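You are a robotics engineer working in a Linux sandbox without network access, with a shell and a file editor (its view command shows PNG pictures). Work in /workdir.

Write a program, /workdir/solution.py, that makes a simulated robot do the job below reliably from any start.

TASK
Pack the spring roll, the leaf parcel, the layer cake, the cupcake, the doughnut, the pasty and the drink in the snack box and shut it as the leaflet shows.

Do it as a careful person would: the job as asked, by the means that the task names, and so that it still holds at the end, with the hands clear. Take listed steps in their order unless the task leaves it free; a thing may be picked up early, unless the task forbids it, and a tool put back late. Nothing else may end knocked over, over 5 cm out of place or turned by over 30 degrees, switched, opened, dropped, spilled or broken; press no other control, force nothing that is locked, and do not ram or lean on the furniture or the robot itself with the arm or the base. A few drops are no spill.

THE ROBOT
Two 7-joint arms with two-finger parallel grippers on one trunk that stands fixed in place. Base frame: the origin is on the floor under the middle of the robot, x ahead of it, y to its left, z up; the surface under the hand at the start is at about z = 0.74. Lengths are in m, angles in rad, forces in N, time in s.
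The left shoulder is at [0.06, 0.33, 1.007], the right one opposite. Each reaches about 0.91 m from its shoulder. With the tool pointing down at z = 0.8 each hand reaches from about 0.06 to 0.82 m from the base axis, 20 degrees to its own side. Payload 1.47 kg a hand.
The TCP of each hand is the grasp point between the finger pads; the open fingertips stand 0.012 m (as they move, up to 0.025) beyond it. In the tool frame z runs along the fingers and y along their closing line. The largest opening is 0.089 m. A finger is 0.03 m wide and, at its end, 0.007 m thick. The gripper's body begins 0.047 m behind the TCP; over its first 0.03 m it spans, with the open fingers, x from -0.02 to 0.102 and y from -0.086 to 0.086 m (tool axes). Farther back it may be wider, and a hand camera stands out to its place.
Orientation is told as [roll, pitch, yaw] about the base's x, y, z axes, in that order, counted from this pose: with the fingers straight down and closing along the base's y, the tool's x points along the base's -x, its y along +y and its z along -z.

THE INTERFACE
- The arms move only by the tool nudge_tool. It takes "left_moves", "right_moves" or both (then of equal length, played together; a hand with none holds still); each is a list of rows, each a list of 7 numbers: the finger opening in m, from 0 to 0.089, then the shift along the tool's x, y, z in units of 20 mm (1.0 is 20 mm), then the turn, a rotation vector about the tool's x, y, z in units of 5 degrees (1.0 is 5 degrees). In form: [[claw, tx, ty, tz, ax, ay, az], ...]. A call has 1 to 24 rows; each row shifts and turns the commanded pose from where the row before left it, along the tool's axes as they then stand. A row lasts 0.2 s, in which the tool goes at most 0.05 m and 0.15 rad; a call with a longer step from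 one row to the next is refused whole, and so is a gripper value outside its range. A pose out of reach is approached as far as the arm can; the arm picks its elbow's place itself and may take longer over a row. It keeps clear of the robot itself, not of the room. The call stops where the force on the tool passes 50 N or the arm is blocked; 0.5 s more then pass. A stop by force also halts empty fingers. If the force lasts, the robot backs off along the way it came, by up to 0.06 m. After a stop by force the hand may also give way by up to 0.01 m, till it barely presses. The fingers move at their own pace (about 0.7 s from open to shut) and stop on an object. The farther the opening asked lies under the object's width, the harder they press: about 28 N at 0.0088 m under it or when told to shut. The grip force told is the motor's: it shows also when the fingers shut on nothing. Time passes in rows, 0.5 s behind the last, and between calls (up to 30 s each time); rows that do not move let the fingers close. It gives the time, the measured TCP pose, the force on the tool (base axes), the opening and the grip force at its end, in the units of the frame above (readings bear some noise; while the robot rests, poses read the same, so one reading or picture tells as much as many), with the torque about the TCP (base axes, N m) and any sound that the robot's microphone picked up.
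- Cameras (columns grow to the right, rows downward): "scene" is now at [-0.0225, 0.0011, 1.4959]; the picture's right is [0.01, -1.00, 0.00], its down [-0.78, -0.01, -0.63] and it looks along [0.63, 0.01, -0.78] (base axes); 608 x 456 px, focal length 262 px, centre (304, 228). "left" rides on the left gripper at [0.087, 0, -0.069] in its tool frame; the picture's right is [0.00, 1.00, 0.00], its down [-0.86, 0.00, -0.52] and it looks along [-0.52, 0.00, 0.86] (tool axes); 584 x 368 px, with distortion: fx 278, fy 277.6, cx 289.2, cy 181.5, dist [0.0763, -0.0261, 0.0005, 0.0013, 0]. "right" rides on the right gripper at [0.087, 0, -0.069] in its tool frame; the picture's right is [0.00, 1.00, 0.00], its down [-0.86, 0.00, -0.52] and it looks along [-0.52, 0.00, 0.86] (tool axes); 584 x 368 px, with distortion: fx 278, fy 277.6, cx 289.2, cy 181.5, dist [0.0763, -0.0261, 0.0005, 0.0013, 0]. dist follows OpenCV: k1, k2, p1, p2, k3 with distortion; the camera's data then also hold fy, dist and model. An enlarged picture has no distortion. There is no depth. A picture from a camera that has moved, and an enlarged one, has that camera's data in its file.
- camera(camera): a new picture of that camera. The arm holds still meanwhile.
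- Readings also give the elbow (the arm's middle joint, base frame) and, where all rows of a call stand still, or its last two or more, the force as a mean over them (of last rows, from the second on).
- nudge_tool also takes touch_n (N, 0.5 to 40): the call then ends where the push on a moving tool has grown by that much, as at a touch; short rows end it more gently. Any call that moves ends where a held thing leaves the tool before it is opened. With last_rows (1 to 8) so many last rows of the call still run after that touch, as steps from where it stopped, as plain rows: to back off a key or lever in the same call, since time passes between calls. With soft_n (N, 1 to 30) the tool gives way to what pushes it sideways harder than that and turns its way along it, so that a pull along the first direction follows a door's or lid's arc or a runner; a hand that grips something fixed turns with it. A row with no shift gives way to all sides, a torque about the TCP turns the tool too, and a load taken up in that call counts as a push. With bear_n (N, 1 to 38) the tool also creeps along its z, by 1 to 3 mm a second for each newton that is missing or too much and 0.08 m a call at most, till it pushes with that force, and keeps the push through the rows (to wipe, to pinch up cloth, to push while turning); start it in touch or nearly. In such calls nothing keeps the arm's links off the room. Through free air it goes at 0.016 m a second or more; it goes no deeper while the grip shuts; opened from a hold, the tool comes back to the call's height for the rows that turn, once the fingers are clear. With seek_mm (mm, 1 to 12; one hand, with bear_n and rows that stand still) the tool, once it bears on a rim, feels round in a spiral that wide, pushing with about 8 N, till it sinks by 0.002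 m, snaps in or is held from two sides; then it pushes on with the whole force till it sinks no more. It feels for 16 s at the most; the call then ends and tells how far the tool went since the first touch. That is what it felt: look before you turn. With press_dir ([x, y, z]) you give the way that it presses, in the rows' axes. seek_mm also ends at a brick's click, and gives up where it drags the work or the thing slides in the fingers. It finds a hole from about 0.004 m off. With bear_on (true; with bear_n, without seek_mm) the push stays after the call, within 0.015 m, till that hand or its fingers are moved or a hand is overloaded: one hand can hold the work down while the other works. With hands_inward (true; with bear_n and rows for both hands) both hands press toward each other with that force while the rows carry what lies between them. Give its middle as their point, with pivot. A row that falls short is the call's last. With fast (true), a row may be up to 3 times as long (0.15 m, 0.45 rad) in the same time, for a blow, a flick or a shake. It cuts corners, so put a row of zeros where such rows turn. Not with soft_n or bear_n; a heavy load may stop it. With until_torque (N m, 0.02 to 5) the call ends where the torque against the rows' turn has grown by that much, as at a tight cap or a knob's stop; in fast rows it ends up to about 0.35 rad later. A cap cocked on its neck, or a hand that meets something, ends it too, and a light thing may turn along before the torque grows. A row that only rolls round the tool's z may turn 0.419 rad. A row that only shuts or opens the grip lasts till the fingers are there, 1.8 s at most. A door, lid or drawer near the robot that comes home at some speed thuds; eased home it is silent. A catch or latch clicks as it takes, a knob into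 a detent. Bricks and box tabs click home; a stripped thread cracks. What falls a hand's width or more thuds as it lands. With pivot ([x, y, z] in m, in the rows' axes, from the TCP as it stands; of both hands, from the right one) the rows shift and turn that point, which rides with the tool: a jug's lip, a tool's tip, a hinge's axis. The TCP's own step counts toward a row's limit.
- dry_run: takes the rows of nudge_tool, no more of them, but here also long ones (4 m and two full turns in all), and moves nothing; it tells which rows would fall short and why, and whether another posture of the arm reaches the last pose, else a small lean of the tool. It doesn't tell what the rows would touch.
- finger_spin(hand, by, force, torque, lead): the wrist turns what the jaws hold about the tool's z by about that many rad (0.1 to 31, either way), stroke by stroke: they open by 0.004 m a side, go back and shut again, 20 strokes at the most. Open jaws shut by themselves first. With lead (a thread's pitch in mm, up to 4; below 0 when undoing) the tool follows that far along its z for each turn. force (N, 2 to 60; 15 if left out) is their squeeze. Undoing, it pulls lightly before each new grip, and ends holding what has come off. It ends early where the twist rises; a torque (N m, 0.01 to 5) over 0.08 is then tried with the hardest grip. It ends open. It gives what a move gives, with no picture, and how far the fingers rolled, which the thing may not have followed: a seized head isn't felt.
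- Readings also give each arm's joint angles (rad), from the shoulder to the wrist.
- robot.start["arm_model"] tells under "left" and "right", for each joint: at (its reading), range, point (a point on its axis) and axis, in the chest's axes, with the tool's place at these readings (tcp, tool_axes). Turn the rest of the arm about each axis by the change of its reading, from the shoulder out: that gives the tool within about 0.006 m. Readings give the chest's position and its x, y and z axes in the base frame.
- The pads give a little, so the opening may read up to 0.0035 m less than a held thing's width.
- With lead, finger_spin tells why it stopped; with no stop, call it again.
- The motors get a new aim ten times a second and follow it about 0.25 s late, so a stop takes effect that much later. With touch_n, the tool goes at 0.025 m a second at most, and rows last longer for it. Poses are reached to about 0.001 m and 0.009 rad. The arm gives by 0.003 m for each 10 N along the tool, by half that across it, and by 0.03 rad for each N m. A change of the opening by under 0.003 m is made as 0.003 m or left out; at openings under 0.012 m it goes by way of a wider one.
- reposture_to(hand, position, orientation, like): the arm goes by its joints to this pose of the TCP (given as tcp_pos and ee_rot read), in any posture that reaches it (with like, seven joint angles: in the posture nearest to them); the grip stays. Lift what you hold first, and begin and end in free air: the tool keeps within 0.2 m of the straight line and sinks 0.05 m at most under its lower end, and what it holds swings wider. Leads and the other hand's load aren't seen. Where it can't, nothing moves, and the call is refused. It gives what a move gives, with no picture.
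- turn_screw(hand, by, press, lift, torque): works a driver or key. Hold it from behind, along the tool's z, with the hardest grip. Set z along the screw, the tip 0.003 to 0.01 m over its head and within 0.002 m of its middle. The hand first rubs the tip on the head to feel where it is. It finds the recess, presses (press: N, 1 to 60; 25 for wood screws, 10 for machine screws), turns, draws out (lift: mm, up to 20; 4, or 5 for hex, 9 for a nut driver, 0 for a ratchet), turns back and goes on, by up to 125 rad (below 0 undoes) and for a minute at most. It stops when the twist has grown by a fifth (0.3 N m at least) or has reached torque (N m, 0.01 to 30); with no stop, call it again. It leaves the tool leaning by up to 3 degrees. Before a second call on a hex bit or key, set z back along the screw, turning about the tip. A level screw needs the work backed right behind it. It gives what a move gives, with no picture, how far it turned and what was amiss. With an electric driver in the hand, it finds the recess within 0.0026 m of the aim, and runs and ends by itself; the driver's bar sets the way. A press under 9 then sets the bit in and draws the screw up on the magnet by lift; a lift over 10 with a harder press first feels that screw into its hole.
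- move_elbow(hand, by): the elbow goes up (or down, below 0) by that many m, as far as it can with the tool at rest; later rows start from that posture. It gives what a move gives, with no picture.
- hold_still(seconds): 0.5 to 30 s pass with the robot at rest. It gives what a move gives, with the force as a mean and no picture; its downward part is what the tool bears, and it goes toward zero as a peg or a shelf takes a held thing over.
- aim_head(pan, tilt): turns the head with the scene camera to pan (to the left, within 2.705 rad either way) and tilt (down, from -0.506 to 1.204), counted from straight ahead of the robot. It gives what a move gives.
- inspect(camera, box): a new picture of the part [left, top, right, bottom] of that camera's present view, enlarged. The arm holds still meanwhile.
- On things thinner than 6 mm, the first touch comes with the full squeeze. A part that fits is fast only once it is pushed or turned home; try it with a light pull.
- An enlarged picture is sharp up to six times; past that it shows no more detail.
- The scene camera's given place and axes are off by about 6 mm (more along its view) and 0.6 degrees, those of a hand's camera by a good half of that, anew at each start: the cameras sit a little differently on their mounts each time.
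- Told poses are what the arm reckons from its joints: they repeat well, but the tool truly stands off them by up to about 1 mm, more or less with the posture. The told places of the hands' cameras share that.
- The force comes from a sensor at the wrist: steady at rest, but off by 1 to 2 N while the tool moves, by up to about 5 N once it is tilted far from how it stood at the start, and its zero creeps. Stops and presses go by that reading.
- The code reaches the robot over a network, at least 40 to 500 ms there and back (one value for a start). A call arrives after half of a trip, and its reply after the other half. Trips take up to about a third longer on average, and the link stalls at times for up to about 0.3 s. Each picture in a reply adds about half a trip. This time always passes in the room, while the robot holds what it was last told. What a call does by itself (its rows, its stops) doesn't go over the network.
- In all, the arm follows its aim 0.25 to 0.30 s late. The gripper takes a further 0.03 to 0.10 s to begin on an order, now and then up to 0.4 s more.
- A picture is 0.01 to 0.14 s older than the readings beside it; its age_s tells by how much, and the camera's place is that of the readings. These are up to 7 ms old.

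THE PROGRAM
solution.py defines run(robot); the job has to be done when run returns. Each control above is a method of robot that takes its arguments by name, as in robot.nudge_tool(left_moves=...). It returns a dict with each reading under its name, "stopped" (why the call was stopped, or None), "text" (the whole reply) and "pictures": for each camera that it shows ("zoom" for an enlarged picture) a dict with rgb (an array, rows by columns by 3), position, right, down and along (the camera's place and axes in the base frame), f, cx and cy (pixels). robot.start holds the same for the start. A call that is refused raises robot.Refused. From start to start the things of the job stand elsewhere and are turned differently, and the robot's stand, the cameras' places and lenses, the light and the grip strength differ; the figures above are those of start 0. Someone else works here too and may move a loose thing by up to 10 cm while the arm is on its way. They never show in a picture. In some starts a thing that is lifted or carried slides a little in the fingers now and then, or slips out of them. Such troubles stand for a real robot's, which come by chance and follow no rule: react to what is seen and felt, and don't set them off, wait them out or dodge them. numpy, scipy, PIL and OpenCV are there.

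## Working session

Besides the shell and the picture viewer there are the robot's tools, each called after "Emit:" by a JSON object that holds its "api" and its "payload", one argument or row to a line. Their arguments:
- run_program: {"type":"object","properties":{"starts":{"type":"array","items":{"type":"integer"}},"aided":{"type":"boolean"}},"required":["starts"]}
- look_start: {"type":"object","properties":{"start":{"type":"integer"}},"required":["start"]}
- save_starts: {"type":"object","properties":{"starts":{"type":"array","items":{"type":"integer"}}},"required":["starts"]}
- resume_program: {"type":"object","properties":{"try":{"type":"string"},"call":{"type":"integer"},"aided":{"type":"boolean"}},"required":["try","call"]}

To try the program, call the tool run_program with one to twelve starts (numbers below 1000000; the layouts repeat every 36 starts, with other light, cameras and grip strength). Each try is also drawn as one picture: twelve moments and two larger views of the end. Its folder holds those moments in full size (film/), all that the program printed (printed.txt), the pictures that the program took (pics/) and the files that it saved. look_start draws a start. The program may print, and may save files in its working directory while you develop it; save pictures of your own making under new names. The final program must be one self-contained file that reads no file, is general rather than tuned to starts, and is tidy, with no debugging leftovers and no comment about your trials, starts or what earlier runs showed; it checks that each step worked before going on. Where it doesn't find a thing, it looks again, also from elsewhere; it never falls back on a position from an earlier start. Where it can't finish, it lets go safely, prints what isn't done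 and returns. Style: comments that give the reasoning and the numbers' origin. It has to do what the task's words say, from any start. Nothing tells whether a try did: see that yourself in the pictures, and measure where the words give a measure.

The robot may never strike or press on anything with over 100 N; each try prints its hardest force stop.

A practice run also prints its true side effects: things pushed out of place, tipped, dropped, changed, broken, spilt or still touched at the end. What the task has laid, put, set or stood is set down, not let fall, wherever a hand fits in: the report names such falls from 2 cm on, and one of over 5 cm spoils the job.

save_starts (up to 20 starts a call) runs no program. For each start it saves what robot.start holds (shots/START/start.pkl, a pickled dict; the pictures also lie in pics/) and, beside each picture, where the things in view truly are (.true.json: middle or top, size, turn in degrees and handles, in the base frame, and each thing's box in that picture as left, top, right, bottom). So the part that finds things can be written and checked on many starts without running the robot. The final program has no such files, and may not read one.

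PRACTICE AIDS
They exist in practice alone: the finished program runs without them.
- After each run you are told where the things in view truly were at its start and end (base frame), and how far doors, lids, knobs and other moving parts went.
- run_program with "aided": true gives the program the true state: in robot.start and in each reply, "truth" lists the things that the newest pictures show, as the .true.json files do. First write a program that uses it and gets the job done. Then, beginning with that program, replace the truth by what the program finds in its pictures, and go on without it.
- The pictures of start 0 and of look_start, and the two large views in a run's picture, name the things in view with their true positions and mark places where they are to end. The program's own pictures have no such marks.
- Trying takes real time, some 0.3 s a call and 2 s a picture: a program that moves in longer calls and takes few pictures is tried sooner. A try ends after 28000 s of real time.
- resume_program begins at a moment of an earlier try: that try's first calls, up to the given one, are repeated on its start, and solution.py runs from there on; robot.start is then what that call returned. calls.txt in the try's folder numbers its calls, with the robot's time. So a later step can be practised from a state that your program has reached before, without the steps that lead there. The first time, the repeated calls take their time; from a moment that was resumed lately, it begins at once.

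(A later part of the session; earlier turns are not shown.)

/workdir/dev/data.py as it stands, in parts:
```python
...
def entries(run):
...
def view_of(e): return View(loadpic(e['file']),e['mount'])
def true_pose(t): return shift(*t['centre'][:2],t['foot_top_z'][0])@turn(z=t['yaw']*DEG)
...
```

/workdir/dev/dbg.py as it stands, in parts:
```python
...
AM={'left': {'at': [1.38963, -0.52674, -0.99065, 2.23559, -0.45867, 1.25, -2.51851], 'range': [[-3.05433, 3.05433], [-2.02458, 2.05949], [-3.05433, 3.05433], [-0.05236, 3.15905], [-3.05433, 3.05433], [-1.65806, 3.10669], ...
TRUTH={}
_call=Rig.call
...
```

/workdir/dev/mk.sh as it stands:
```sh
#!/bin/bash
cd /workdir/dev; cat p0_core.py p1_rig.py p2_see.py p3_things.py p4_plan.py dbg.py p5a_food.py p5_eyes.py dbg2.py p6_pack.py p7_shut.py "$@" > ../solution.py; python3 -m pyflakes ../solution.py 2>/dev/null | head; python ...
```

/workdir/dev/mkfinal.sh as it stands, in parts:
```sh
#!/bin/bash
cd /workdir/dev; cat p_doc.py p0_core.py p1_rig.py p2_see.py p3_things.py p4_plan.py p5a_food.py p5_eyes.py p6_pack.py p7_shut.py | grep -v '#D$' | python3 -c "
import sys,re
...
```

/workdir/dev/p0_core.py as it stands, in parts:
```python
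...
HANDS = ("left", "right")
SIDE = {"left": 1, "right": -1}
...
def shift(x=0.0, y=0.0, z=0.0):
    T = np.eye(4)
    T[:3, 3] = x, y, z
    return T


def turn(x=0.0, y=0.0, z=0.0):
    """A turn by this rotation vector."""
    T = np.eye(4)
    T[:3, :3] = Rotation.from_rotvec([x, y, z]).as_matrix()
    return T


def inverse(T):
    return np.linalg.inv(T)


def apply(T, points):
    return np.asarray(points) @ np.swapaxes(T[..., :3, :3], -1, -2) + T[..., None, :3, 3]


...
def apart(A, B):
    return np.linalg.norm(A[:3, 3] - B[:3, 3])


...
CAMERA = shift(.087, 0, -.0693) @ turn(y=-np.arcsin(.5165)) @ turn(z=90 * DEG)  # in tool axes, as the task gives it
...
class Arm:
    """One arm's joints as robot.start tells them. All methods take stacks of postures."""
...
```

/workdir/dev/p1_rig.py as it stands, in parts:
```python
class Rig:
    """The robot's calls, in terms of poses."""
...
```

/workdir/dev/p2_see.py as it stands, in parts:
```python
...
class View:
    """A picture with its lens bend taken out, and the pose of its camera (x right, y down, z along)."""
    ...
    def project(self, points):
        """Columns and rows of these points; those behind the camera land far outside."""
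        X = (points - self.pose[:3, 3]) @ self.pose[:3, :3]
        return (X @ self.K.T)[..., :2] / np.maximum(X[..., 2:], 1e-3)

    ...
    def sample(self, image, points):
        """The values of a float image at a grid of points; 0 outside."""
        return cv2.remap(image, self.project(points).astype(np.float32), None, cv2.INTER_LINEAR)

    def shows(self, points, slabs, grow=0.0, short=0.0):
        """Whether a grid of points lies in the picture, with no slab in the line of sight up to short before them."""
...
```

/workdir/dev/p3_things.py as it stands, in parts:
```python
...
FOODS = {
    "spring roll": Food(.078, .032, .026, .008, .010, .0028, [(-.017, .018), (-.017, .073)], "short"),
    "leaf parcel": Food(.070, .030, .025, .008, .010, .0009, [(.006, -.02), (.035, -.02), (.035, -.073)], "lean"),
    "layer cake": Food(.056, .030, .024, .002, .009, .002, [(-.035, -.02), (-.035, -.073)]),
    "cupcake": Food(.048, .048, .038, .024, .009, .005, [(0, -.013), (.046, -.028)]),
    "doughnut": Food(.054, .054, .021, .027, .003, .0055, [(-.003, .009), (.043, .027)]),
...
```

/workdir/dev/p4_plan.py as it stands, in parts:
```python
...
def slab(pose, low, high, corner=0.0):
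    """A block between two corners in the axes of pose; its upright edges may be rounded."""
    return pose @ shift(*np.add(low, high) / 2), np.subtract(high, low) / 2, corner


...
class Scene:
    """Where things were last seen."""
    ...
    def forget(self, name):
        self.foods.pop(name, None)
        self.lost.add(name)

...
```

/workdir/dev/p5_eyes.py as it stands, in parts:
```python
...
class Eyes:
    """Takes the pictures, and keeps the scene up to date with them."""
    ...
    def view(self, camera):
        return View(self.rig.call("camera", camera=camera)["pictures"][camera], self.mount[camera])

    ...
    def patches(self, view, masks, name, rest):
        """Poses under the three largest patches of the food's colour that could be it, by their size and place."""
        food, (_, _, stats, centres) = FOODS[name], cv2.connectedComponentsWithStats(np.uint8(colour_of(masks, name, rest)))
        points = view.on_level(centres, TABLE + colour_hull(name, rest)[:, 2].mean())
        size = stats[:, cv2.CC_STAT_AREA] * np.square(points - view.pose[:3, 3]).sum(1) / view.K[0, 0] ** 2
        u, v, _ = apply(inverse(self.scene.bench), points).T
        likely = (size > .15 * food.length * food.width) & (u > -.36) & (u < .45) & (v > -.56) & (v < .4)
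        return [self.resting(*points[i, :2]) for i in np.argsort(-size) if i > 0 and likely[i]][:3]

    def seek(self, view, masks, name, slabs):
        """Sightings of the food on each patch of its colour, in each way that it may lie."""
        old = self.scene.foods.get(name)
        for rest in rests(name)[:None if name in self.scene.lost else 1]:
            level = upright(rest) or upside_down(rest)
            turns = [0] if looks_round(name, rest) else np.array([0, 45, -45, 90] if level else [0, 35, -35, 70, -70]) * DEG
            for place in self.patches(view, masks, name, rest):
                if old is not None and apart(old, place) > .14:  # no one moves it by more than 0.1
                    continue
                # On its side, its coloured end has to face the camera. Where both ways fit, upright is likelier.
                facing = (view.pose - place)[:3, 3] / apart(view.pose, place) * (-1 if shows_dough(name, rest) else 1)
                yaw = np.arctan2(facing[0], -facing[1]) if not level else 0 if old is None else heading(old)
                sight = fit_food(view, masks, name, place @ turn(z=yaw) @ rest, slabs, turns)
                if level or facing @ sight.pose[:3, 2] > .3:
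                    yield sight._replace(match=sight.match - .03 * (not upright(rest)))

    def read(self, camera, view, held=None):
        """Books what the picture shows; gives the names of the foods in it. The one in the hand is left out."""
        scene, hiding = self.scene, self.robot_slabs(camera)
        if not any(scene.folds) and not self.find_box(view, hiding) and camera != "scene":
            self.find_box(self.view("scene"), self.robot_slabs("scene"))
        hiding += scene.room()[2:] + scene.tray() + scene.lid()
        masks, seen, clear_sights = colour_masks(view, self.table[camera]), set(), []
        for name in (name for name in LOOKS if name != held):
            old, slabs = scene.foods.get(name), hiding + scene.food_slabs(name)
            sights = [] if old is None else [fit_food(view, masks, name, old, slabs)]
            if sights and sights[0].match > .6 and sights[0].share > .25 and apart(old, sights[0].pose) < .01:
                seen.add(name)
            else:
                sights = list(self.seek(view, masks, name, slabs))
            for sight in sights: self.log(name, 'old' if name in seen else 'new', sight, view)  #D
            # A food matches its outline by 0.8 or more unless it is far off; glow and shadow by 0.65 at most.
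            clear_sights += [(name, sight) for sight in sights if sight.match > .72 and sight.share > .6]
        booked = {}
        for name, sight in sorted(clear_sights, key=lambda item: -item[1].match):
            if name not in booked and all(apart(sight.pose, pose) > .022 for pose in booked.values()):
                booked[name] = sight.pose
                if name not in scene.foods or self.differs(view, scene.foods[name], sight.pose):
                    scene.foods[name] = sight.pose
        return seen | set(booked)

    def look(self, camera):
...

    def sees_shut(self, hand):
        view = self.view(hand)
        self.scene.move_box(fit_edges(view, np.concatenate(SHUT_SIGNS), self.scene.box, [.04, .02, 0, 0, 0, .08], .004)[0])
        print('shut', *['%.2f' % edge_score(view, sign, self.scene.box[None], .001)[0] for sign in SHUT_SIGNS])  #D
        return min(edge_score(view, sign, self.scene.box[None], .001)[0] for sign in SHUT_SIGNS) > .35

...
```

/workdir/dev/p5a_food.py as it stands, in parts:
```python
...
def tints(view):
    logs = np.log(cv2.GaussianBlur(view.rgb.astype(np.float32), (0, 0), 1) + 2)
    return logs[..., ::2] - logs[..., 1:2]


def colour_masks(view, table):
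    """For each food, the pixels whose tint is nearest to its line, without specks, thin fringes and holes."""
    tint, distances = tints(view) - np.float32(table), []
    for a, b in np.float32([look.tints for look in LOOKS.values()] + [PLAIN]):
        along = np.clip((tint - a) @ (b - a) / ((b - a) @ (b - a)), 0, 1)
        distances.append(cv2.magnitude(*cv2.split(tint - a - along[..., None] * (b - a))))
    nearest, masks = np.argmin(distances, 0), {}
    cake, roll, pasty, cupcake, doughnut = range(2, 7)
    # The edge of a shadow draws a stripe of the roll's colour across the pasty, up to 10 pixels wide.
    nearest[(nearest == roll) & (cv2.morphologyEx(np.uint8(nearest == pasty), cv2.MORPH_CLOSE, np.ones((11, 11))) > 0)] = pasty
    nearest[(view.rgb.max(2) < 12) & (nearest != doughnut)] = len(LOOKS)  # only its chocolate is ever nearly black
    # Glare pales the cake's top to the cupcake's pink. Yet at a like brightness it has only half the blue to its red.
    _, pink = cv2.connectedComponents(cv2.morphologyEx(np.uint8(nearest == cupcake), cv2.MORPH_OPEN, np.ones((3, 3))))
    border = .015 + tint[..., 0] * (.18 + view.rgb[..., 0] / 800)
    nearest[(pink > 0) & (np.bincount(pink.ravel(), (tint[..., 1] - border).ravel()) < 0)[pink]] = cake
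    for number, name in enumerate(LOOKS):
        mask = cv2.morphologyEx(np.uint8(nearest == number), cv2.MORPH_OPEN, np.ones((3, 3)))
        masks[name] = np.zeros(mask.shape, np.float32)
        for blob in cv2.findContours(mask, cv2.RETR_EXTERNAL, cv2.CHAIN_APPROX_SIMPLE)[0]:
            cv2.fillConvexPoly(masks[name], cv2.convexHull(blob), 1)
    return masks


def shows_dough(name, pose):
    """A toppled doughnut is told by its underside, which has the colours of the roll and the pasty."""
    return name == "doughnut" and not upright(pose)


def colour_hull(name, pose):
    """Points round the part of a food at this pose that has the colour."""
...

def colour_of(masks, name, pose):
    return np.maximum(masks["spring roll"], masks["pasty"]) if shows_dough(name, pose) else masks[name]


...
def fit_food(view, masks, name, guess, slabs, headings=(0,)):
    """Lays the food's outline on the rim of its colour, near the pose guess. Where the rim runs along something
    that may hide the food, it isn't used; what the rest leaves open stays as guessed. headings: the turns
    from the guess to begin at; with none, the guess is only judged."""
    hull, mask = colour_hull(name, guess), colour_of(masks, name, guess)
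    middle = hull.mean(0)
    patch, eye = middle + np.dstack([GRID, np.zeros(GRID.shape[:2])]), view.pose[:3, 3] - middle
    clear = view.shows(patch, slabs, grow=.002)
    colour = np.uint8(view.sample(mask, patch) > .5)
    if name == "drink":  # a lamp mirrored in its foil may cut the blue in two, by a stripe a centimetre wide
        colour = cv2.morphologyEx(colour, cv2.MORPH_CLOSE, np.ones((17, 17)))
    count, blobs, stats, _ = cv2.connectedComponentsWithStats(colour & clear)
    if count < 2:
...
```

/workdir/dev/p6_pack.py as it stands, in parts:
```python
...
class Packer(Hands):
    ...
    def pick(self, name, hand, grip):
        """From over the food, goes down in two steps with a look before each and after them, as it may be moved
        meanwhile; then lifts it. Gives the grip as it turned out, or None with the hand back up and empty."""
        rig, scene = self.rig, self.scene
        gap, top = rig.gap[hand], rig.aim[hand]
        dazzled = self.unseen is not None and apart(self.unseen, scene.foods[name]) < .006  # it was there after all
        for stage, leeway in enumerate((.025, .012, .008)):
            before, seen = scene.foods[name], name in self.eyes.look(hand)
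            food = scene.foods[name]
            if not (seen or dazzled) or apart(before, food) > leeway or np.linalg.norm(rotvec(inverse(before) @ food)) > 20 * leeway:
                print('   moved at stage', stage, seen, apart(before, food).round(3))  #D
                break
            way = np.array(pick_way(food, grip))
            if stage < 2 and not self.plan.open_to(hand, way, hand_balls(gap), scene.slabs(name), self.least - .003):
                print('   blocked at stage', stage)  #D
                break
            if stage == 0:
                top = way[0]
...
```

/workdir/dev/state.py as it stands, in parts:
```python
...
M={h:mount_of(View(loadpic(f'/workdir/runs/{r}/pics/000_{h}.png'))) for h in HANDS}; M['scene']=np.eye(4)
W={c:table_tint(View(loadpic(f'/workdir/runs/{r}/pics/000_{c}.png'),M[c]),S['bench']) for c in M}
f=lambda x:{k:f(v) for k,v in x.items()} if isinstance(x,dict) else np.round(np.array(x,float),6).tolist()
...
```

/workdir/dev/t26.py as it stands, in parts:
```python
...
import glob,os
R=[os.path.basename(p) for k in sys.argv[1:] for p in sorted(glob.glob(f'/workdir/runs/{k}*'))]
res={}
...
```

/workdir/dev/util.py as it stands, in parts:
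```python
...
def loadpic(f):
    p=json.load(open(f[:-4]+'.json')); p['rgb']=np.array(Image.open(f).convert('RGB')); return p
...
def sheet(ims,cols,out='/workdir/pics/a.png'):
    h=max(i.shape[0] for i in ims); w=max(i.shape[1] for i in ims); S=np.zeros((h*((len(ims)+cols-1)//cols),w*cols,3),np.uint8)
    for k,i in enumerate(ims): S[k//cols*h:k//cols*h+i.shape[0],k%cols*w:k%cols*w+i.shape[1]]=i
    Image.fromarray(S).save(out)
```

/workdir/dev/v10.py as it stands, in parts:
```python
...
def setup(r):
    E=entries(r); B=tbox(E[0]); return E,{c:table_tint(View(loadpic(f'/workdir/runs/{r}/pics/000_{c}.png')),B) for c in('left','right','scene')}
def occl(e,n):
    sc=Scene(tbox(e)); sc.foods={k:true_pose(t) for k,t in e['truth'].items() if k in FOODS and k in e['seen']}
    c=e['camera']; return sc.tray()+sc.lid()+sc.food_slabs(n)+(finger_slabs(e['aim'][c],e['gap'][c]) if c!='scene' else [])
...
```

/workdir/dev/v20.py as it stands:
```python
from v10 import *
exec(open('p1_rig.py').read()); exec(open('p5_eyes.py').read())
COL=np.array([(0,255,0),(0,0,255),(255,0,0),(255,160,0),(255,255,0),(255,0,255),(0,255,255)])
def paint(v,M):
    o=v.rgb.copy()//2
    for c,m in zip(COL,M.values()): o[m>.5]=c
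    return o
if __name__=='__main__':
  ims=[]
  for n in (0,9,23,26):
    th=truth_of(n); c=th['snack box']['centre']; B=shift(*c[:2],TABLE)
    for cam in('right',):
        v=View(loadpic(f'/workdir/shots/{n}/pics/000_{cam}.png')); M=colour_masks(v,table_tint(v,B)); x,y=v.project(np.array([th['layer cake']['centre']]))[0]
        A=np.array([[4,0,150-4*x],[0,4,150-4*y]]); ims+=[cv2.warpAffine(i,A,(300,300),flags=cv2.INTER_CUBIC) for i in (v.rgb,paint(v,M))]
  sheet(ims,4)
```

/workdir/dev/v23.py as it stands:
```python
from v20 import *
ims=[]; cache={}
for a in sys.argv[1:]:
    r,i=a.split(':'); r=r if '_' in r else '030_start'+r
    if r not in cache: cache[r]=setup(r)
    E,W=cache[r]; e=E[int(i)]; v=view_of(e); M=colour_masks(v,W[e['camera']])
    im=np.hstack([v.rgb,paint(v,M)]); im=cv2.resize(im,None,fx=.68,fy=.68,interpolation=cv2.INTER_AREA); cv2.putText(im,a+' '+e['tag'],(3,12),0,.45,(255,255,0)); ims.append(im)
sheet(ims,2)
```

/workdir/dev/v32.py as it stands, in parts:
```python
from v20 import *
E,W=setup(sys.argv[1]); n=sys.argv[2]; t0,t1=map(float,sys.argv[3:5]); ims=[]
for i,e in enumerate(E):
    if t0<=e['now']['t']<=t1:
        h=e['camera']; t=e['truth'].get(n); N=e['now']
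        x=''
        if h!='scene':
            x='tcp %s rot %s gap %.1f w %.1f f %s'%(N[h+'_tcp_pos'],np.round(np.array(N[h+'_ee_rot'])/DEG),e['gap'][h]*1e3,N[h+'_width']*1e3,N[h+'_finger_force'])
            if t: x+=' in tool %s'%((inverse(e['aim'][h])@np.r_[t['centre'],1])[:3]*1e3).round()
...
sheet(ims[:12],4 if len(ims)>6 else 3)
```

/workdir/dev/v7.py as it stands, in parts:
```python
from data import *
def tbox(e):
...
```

```bash
cd /workdir/dev; cat fake.py | head -30; cat data.py; ls ../shots | tr '\n' ' '; cat > v34.py <<'E'
from v20 import *
new=colour_masks; exec(open('bak2/p5a_food.py').read()); old=colour_masks
ims=[]
for n in (79,81,82,86):
    r='068_start%d'%n; E,W=setup(r); c=E[0]['truth']['spring roll']['centre']
    v=View(loadpic(f'/workdir/runs/{r}/pics/000_scene.png')); x,y=v.project(np.array([c]))[0]
    A=np.array([[6,0,120-6*x],[0,6,120-6*y]]); ims+=[cv2.warpAffine(i,A,(240,240),flags=cv2.INTER_NEAREST) for i in (v.rgb,paint(v,old(v,W['scene'])),paint(v,new(v,W['scene'])))]
sheet(ims,6)
E
python3 v34.py
```

```text
from util import *
import io,contextlib
for f in ('p1_rig','p4_plan','dbg','p6_pack'): exec(open('/workdir/dev/'+f+'.py').read())
class Fake:
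    class Refused(Exception): pass
    def __init__(s,n):
        s.start=pickle.load(open(f'/workdir/shots/{n}/start.pkl','rb')); st=s.start; s.t=0; s.calls=0
        s.arm={h:Arm(st['arm_model'][h],np.array(st['chest position']),SIDE[h]) for h in HANDS}
        s.q={h:np.array(st[h+'_joint angles']) for h in HANDS}; s.gap={h:.089 for h in HANDS}; s.aim={h:s.arm[h].tool(s.q[h]) for h in HANDS}
        st.update(s.reply())
    def reply(s,text=''):
        s.calls+=1; r=dict(stopped=None,text=text,t=s.t)
        for h in HANDS:
            T=s.arm[h].tool(s.q[h]); r.update({h+'_tcp_pos':T[:3,3],h+'_ee_rot':Rotation.from_matrix((T@DOWN)[:3,:3]).as_euler('xyz'),h+'_joint angles':s.q[h],h+'_width':s.gap[h] or .007,h+'_finger_force':2.,h+'_force':[0,0,0]})
        return r
    def nudge_tool(s,left_moves=None,right_moves=None,**k):
        text=''
        for h,rows in(('left',left_moves),('right',right_moves)):
            for r in rows or ():
                s.aim[h]=s.aim[h]@shift(*np.array(r[1:4])*.02)@turn(*np.array(r[4:])*5*DEG); s.gap[h]=r[0]
                s.q[h],ok=s.arm[h].follow(s.q[h],s.aim[h],6); s.t+=.2
                if not ok or (np.minimum(s.q[h]-s.arm[h].low,s.arm[h].high-s.q[h])<0).any(): text='out of reach'
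        s.t+=1; return s.reply(text)
    def reposture_to(s,hand,position,orientation,like):
        s.q[hand]=np.array(like); s.aim[hand]=s.arm[hand].tool(s.q[hand]); s.t+=3; return s.reply()
    def hold_still(s,seconds): return s.reply()
class FakeEyes:
    def __init__(s,scene,rng): s.scene=scene; s.rng=rng; s.last={}
    def look(s,*a):
        for n,P in list(s.scene.foods.items()):
from util import *
def entries(run):
    d=f'/workdir/runs/{run}'; L=pickle.load(open(d+'/log.pkl','rb'))
    P=sorted((p for p in glob.glob(d+'/pics/*.png') if not os.path.basename(p).startswith('000_')),key=lambda p:int(os.path.basename(p).split('_')[0]))
    out=[]; i=0
    for e in L:   # pictures taken by angs() aren't logged: match by the camera's name and time
        while i<len(P):
            j=json.load(open(P[i][:-4]+'.json')); i+=1
            if P[i-1].endswith(e['camera']+'.png') and (e['camera']=='scene' or np.linalg.norm(np.array(j['position'])-e['now'][e['camera']+'_tcp_pos'])<.12) and abs(j.get('time_s',e['now']['t'])-e['now']['t'])<.3:
                e['file']=P[i-1]; e['run']=run; out.append(e); break
    M={h:mount_of(View(loadpic(f'{d}/pics/000_{h}.png'))) for h in HANDS}
    for e in out: e['mount']=M.get(e['camera'],np.eye(4))
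    return out
src=open('/workdir/dev/p5_eyes_aided.py').read(); exec(src[:src.index('class Eyes')])
def mount_of(view):
    edges = apply(inverse(CAMERA), FINGER_EDGES.reshape(-1, 3)).reshape(-1, 2, 3)
    pose, score = fit_edges(view, edges, view.told, [.012, .012, .012, 0, 0, .001], .002, .0001)
    return inverse(pose) @ view.told
def view_of(e): return View(loadpic(e['file']),e['mount'])
def true_pose(t): return shift(*t['centre'][:2],t['foot_top_z'][0])@turn(z=t['yaw']*DEG)
if __name__=='__main__':
    for r in ['030_start0','030_start28','030_start1','030_start9','027_start13','025_start13']:
        E=entries(r); print(r,len(E),len(glob.glob(f'/workdir/runs/{r}/pics/*.png')),len(pickle.load(open(f'/workdir/runs/{r}/log.pkl','rb'))))
    print(open(E[0]['file'][:-4]+'.json').read())
0 1 10 11 12 13 14 15 16 17 18 19 2 20 21 22 23 24 25 26 27 28 29 3 30 31 32 33 34 35 4 5 6 7 8 9 
```

View /workdir/pics/a.png

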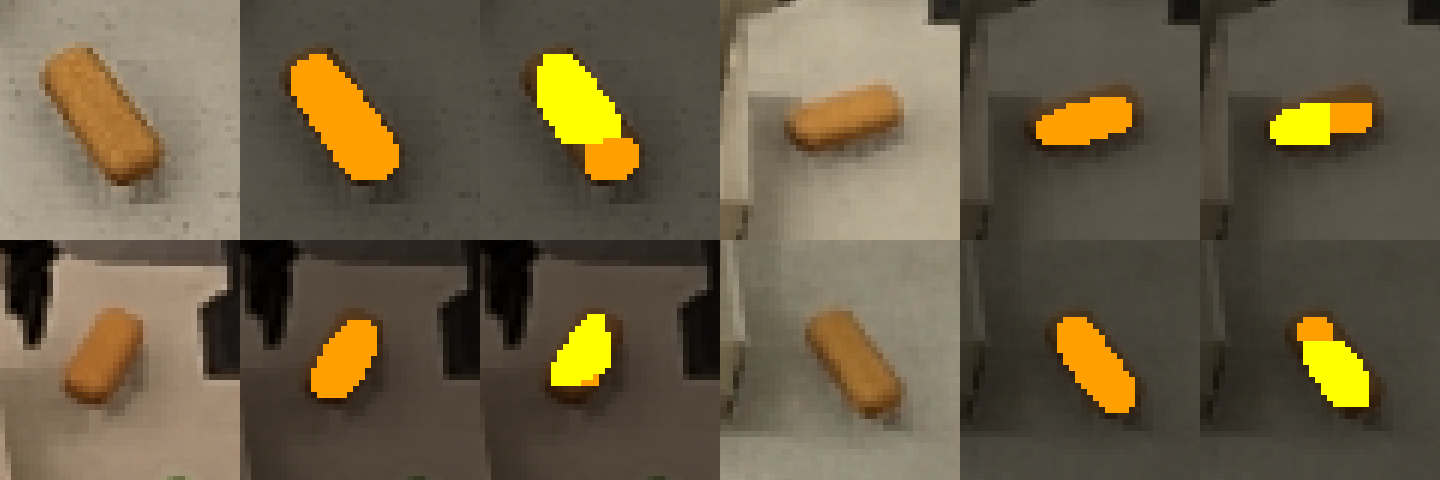

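```bash
cd /workdir/dev; python3 - <<'E'
def edit(f,*pairs):
    s=open(f).read()
    for a,b in pairs:
        assert s.count(a)==1,(f,a,s.count(a)); s=s.replace(a,b)
    open(f,'w').write(s)
open('ed.py','w').write('''def edit(f,*pairs):
    s=open(f).read()
    for a,b in pairs:
        assert s.count(a)==1,(f,a,s.count(a)); s=s.replace(a,b)
    open(f,'w').write(s)
''')
edit('p5a_food.py',('''    # The edge of a shadow draws a stripe of the roll's colour across the pasty, up to 10 pixels wide.
    nearest[(nearest == roll) & (cv2.morphologyEx(np.uint8(nearest == pasty), cv2.MORPH_CLOSE, np.ones((11, 11))) > 0)] = pasty
''','''    # From close by, a shadow's edge draws a stripe of the roll's colour across the pasty, up to 10 pixels wide.
    # Only broad patches are joined over it: the roll's own fringe has the pasty's colour.
    broad = cv2.morphologyEx(np.uint8(nearest == pasty), cv2.MORPH_OPEN, np.ones((7, 7)))
    nearest[(nearest == roll) & (cv2.morphologyEx(broad, cv2.MORPH_CLOSE, np.ones((13, 13))) > 0)] = pasty
'''))
edit('p5_eyes.py',('''                sight = fit_food(view, masks, name, place @ turn(z=yaw) @ rest, slabs, turns)
''','''                # A missing food may lie just where another is taken to be; the better match then tells.
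                hiding = [slab for slab in slabs if old is not None or apart(slab[0], place) > .025]
                sight = fit_food(view, masks, name, place @ turn(z=yaw) @ rest, hiding, turns)
'''.replace('slab for slab in slabs if old is not None or apart(slab[0]','block for block in slabs if old is not None or apart(block[0]')),
('''        return seen | set(booked)
''','''        for name in set(scene.foods) - set(booked) - {held}:
            if any(apart(scene.foods[name], pose) < .015 for pose in booked.values()):  # no two fit there
                print('   displaced', name)  #D
                scene.forget(name)
        return (seen | set(booked)) & set(scene.foods)
'''))
edit('p6_pack.py',('''            food = scene.foods[name]
            if not (seen or dazzled)''','''            food = scene.foods.get(name, shift(9))
            if not (seen or dazzled)'''))
E
cat > replay.py <<'E'
"""replay.py SRC RUNPREFIX... : rereads logged pictures with the logged scene; tells wrong bookings and unseen targets"""
from data import *
from v7 import tbox
src=sys.argv[1]; tag=src.replace('/','').replace('.','cur')
for f in ('p1_rig','p4_plan','p5a_food','p5_eyes'): exec(open(f'/workdir/dev/{src}/{f}.py').read())
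exec(open('dbg.py').read().split('TRUTH={}')[0])
class R:
    pass
def start_of(r):
    return {c:loadpic(f'/workdir/runs/{r}/pics/000_{c}.png') for c in('scene','left','right')}
stats=dict(n=0,wrong=0,unseen=0,seen=0,first=0)
for r in [os.path.basename(p) for k in sys.argv[2:] for p in sorted(glob.glob(f'/workdir/runs/{k}*'))]:
    E=entries(r); rig=Rig.__new__(Rig); rig.arm={h:Arm(AM[h],np.array([0,0,1.007]),SIDE[h]) for h in HANDS}
    ey=Eyes.__new__(Eyes); ey.rig=rig; ey.find_box=lambda *a:True
    B=tbox(E[0]); top=apply(B,np.dstack([*np.mgrid[-.34:.3:.005,-.5:.38:.005],np.zeros((128,176))]))
    V={c:View(p) for c,p in start_of(r).items()}; ey.table={c:np.median(v.sample(tints(v),top)[v.shows(top,[])],0) for c,v in V.items()}
    def check(e,i,before,got):
        stats['n']+=1; stats['seen']+=len(got)
        for n,P in ey.scene.foods.items():
            t=e['truth'].get(n)
            if t and (n not in before or before[n] is not P):
                d=np.linalg.norm(apply(P,[(0,0,FOODS[n].height/2)])[0,:2]-t['centre'][:2])
                if d>.02: stats['wrong']+=1; print(r,i,e['tag'],'WRONG',n,round(d*1e3),n in e['seen'])
    ey.scene=Scene(B); ey.robot_slabs=lambda c:[]
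    got=ey.read('scene',V['scene']); check(E[0],-1,{},got); stats['first']+=len(got); del ey.robot_slabs
    for i,e in enumerate(E):
        if e['scene'] is None or any(e['scene']['folds']) or e['tag'].startswith('sees_shut'): continue
        sc=ey.scene=Scene(B); sc.__dict__.update(e['scene']); sc.foods=dict(sc.foods); rig.now,rig.gap,rig.aim=e['now'],e['gap'],e['aim']
        name=next((n for n in FOODS if n in e['tag']),None); held=name if e['tag'].startswith('sag') else None
        if held: sc.foods[held]=rig.aim[e['camera']]@inverse(e['grip'])
        before=dict(sc.foods); got=ey.read(e['camera'],view_of(e),held); check(e,i,before,got)
        if e['tag'].startswith('pick') and name not in got: stats['unseen']+=1; print(r,i,e['tag'],'unseen')
print(stats)
E
(python3 replay.py bak2 067 068_start80 068_start83 068_start84 068_start85 059_start7 > r_old.txt 2>&1 &) ; time python3 replay.py . 067 068_start80 068_start83 068_start84 068_start85 059_start7 > r_new.txt 2>&1; sleep 5; cat r_old.txt; echo; cat r_new.txt
```

```text
Still running in the background as job /tmp/bash_jobs.1000/098cf9eac3f7 (pid 12707).
```

```bash
cd /workdir/dev; cat r_old.txt; echo; cat r_new.txt; cat /tmp/bash_jobs.1000/098cf9eac3f7/stderr | tail -5
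```

```text
067_start77 40 pick pack doughnut 2 unseen
067_start77 44 pick pack doughnut 2 unseen
067_start77 54 pick pack pasty 2 unseen
068_start83 34 pick pack layer cake 1 unseen
068_start83 35 pick pack layer cake 1 unseen
068_start85 66 pick pack drink 2 unseen
068_start85 70 pick pack drink 2 unseen
059_start72 64 pick pack pasty 2 unseen
059_start76 57 pick pack pasty 2 unseen
059_start76 61 pick pack pasty 2 unseen
059_start77 36 pick pack doughnut 2 unseen
059_start77 40 pick pack doughnut 2 unseen
059_start77 49 pick pack pasty 2 unseen
{'n': 1017, 'wrong': 0, 'unseen': 13, 'seen': 2184, 'first': 51}

067_start77 40 pick pack doughnut 2 unseen
067_start77 44 pick pack doughnut 2 unseen
067_start77 54 pick pack pasty 2 unseen
068_start83 34 pick pack layer cake 1 unseen
068_start83 35 pick pack layer cake 1 unseen
068_start85 66 pick pack drink 2 unseen
068_start85 70 pick pack drink 2 unseen
059_start72 64 pick pack pasty 2 unseen
059_start76 57 pick pack pasty 2 unseen
059_start76 61 pick pack pasty 2 unseen
059_start77 36 pick pack doughnut 2 unseen
059_start77 40 pick pack doughnut 2 unseen
{'n': 1017, 'wrong': 0, 'unseen': 12, 'seen': 2185, 'first': 51}

real	12m57.999s
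user	12m37.266s
sys	0m6.787s
```

```bash
cd /workdir/dev; timeout 500 python3 replay.py . 068_start82 068_start86 | tail -5; python3 v23.py 068_start83:34 068_start85:66 059_start76:57 059_start72:64 067_start77:66 067_start77:54
```

```text
   displaced pasty
   displaced pasty
   displaced pasty
   displaced pasty
{'n': 77, 'wrong': 0, 'unseen': 0, 'seen': 190, 'first': 8}
```

View /workdir/pics/a.png

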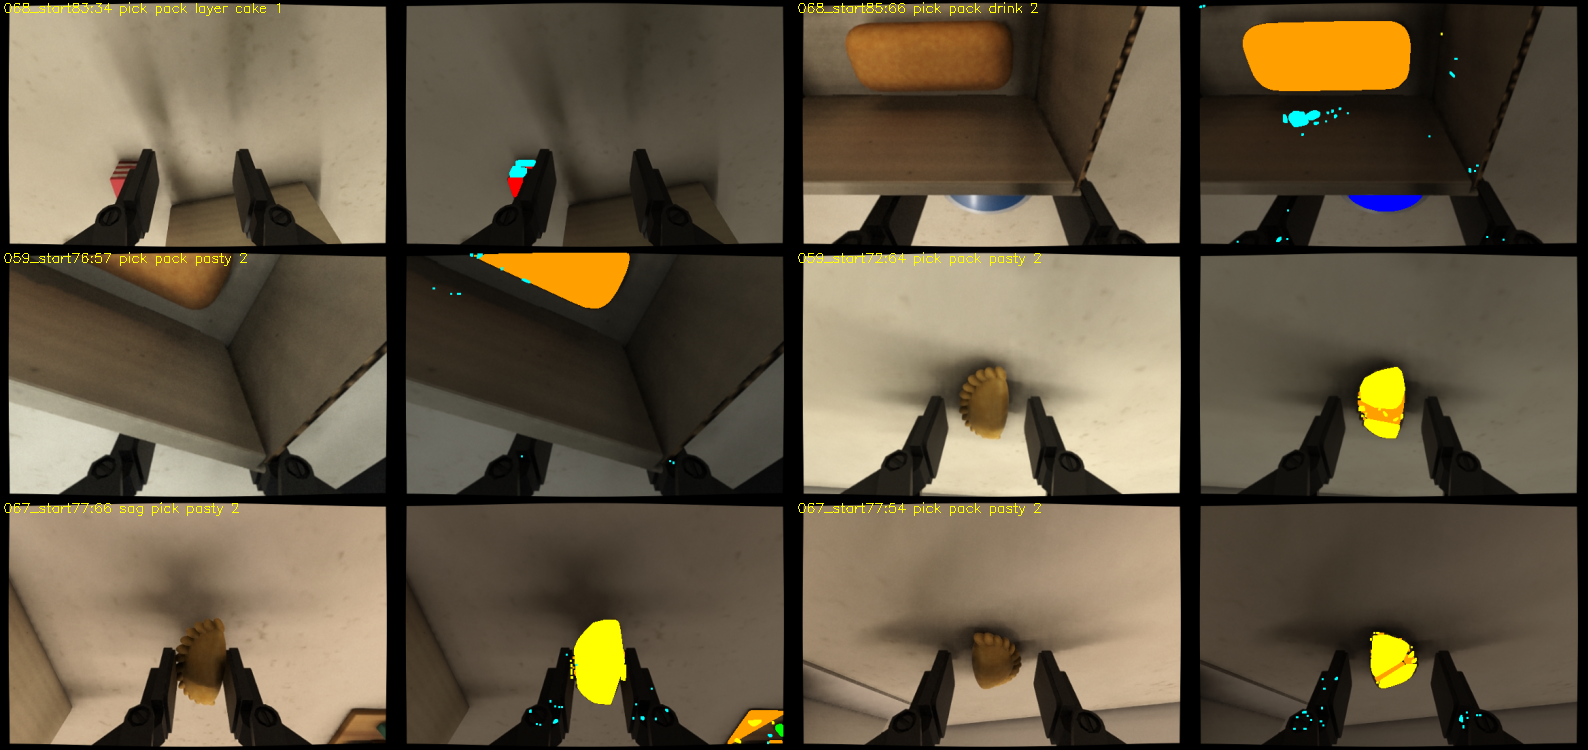

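```bash
cd /workdir/dev; cp bak2/p5a_food.py p5a_food.py; python3 - <<'E'
from ed import edit
edit('p5a_food.py',('''def colour_of(masks, name, pose):
    return np.maximum(masks["spring roll"], masks["pasty"]) if shows_dough(name, pose) else masks[name]
''','''def colour_of(masks, name, pose, distance=1.0):
    """Right under the hand, the edge of its shadow draws a stripe of the roll's colour across the pasty."""
    both = shows_dough(name, pose) or name == "pasty" and distance < .17
    return np.maximum(masks["spring roll"], masks["pasty"]) if both else masks[name]
'''),('colour_hull(name, guess), colour_of(masks, name, guess)','colour_hull(name, guess), colour_of(masks, name, guess, apart(view.pose, guess))'))
E
cat > t26.py <<'E'
from v10 import *
new=fit_food; G=dict(globals()); exec(open('bak2/p5a_food.py').read(),G); old=G['fit_food']
R=[os.path.basename(p) for k in sys.argv[1:] for p in sorted(glob.glob(f'/workdir/runs/{k}*'))]
res=[]; n='pasty'
for r in R:
    E,W=setup(r)
    for i,e in enumerate(E):
        if e['camera']=='scene' or n not in e['seen'] or e['truth'][n]['tilt']>3: continue
        P=true_pose(e['truth'][n]); P[2,3]=e['truth'][n]['centre'][2]-FOODS[n].height/2
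        if apart(P,e['aim'][e['camera']]@CAMERA)>.175: continue
        v=view_of(e); M=colour_masks(v,W[e['camera']])
        S=[f(v,M,n,P,occl(e,n)) for f in (old,new)]
        if S[0].share<.25: continue
        res.append([S[0].match,S[1].match,apart(S[0].pose,P)*1e3,apart(S[1].pose,P)*1e3])
        if abs(S[0].match-S[1].match)>.08 or abs(res[-1][2]-res[-1][3])>2: print(r,i,e['tag'],np.round(res[-1],2))
a=np.array(res); print(n,len(a),np.percentile(a,[1,5,50],axis=0).round(2)[:,:2].T,np.percentile(a,[50,95,99],axis=0).round(1)[:,2:].T)
E
time python3 t26.py 054 059 067 068
```

```text
054_start64 61 sag put pasty  [0.78 0.78 3.6  8.07]
054_start71 59 sag put pasty  [0.8  0.81 3.87 1.06]
059_start60 51 pick pack pasty 2 [0.7  0.84 1.13 2.53]
059_start72 64 pick pack pasty 2 [0.58 0.85 2.95 2.3 ]
059_start72 68 pick pack pasty 2 [0.57 0.84 2.79 2.42]
059_start77 49 pick pack pasty 2 [0.54 0.74 1.99 5.96]
067_start72 69 pick pack pasty 2 [0.6  0.85 2.59 2.48]
067_start77 54 pick pack pasty 2 [0.55 0.75 4.58 3.02]
067_start77 66 sag pick pasty 2 [0.66 0.87 1.29 1.25]
067_start77 71 sag pick pasty 2 [0.63 0.86 3.25 2.74]
067_start77 78 sag put pasty  [ 0.51  0.53  9.04 13.81]
068_start84 74 sag put pasty  [ 0.92  0.9  12.25 10.03]
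068_start84 83 sag put drink  [ 0.89  0.82  6.72 19.49]
068_start85 56 sag put pasty  [0.9  0.87 0.03 2.88]
pasty 158 [[0.55 0.68 0.84]
 [0.69 0.75 0.85]] [[ 2.3  4.6  9.6]
 [ 2.3  5.1 12.1]]
real	0m49.819s
user	0m49.790s
sys	0m1.480s
```

```bash
cd /workdir/dev; python3 - <<'E'
from ed import edit
edit('p5a_food.py',('''def colour_of(masks, name, pose, distance=1.0):
    """Right under the hand, the edge of its shadow draws a stripe of the roll's colour across the pasty."""
    both = shows_dough(name, pose) or name == "pasty" and distance < .17
''','''def colour_of(view, masks, name, pose):
    """Right between the fingers, the edge of the hand's shadow draws a stripe of the roll's colour across the pasty."""
    both = shows_dough(name, pose) or name == "pasty" and apart(view.pose @ inverse(CAMERA) @ shift(z=.04), pose) < .035
'''),('colour_of(masks, name, guess, apart(view.pose, guess))','colour_of(view, masks, name, guess)'))
edit('p5_eyes.py',('''        food, (_, _, stats, centres) = FOODS[name], cv2.connectedComponentsWithStats(np.uint8(colour_of(masks, name, rest)))
''','''        food, mask = FOODS[name], colour_of(view, masks, name, rest)
        _, _, stats, centres = cv2.connectedComponentsWithStats(np.uint8(mask))
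'''))
E
python3 t26.py 059 067 068; ./mk.sh
```

```text
059_start60 51 pick pack pasty 2 [0.7  0.84 1.13 2.53]
059_start72 64 pick pack pasty 2 [0.58 0.85 2.95 2.3 ]
059_start72 68 pick pack pasty 2 [0.57 0.84 2.79 2.42]
059_start77 49 pick pack pasty 2 [0.54 0.74 1.99 5.96]
067_start72 69 pick pack pasty 2 [0.6  0.85 2.59 2.48]
067_start77 54 pick pack pasty 2 [0.55 0.75 4.58 3.02]
067_start77 66 sag pick pasty 2 [0.66 0.87 1.29 1.25]
067_start77 71 sag pick pasty 2 [0.63 0.86 3.25 2.74]
067_start77 78 sag put pasty  [ 0.51  0.53  9.04 13.81]
068_start84 74 sag put pasty  [ 0.92  0.9  12.25 10.03]
068_start85 56 sag put pasty  [0.9  0.87 0.03 2.88]
pasty 114 [[0.54 0.62 0.84]
 [0.68 0.75 0.85]] [[ 2.4  5.6 10.3]
 [ 2.4  6.2 10.4]]
```

```bash
cd /workdir/dev; python3 v32.py 068_start85 drink 420 520
```

```text
58 pick pack drink 0 t422 tcp [0.7476, 0.2878, 0.8687] rot [ 0.  0. 90.] gap 77.0 w 77.2 f 0.1 in tool [ -1.  -0. 109.] ([0.748, 0.289, 0.76], 67.0, 0, [0.055, 0.055, 0.04]) True
59 pick pack drink 1 t425 tcp [0.7489, 0.289, 0.824] rot [ 0.  0. 90.] gap 77.0 w 77.2 f 0.0 in tool [ 0.  1. 64.] ([0.748, 0.289, 0.76], 67.0, 0, [0.055, 0.055, 0.04]) True
60 pick pack drink 2 t428 tcp [0.7479, 0.2878, 0.7883] rot [ 0.  0. 90.] gap 77.0 w 77.2 f 0.0 in tool [-1. -0. 29.] ([0.748, 0.289, 0.76], 67.0, 0, [0.055, 0.055, 0.04]) True
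61 sag pick drink 2 t436 tcp [0.7482, 0.2879, 0.8189] rot [ 0.  0. 90.] gap 52.0 w 54.2 f 16.8 in tool [-1. -1. 29.] ([0.749, 0.289, 0.79], 67.0, 0, [0.055, 0.055, 0.04]) True
62 sag put drink  t445 tcp [0.5291, -0.0686, 0.8854] rot [0. 0. 0.] gap 52.0 w 50.7 f 0.0 in tool [ 15. 166. 126.] ([0.512, 0.097, 0.76], 6.0, 0, [0.055, 0.055, 0.04]) True
63 search pack drink  t459  ([0.512, 0.097, 0.76], 6.0, 0, [0.055, 0.055, 0.04]) True
64 pick pack drink 0 t466 tcp [0.5145, 0.0911, 0.8674] rot [ 0. -0. 90.] gap 77.0 w 76.8 f 0.1 in tool [ -5.   2. 109.] ([0.512, 0.097, 0.76], 6.0, 0, [0.055, 0.055, 0.04]) True
65 pick pack drink 1 t470 tcp [0.5092, 0.0978, 0.8235] rot [ 0.  0. 90.] gap 77.0 w 76.8 f 0.1 in tool [ 1. -3. 64.] ([0.512, 0.097, 0.76], 6.0, 0, [0.055, 0.055, 0.04]) True
66 pick pack drink 2 t472 tcp [0.5094, 0.0981, 0.7889] rot [ 0.  0. 90.] gap 77.0 w 76.8 f 0.1 in tool [ 1. -3. 29.] ([0.512, 0.097, 0.76], 6.0, 0, [0.055, 0.055, 0.04]) True
67 pick pack drink 2 t476 tcp [0.5085, 0.0982, 0.8688] rot [ 0.  0. 90.] gap 77.0 w 76.8 f 0.0 in tool [  1.  -3. 109.] ([0.512, 0.097, 0.76], 6.0, 0, [0.055, 0.055, 0.04]) True
68 pick pack drink 0 t480 tcp [0.5088, 0.0982, 0.8687] rot [ 0.  0. 90.] gap 77.0 w 76.8 f 0.0 in tool [  1.  -3. 109.] ([0.512, 0.097, 0.76], 6.0, 0, [0.055, 0.055, 0.04]) True
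69 pick pack drink 1 t484 tcp [0.5096, 0.0981, 0.823] rot [ 0.  0. 90.] gap 77.0 w 76.8 f 0.1 in tool [ 1. -3. 64.] ([0.512, 0.097, 0.76], 6.0, 0, [0.055, 0.055, 0.04]) True
70 pick pack drink 2 t487 tcp [0.5107, 0.0971, 0.789] rot [ 0.  0. 90.] gap 77.0 w 76.8 f 0.1 in tool [ 0. -1. 29.] ([0.512, 0.097, 0.76], 6.0, 0, [0.055, 0.055, 0.04]) True
71 sag pick drink 2 t496 tcp [0.5102, 0.0976, 0.8185] rot [ 0.  0. 90.] gap 52.0 w 54.2 f 16.5 in tool [-1. -0. 30.] ([0.511, 0.098, 0.789], 6.0, 0, [0.055, 0.055, 0.04]) True
72 sag put drink  t501 tcp [0.5284, -0.0698, 0.8863] rot [0. 0. 0.] gap 52.0 w 54.2 f 17.0 in tool [-2.  0. 29.] ([0.531, -0.069, 0.857], -84.0, 0, [0.055, 0.055, 0.04]) True
73 sag put drink  t508 tcp [0.5273, -0.069, 0.8205] rot [ 0.  0. -0.] gap 52.0 w 54.2 f 16.7 in tool [-2.  0. 30.] ([0.529, -0.069, 0.791], -84.0, 0, [0.055, 0.055, 0.04]) True
74 put pack drink  t516 tcp [0.5273, -0.0685, 0.8854] rot [ 0.  0. -0.] gap 63.0 w 63.2 f 0.0 in tool [ -2.  -1. 124.] ([0.529, -0.07, 0.762], -84.0, 0, [0.055, 0.055, 0.04]) True
```

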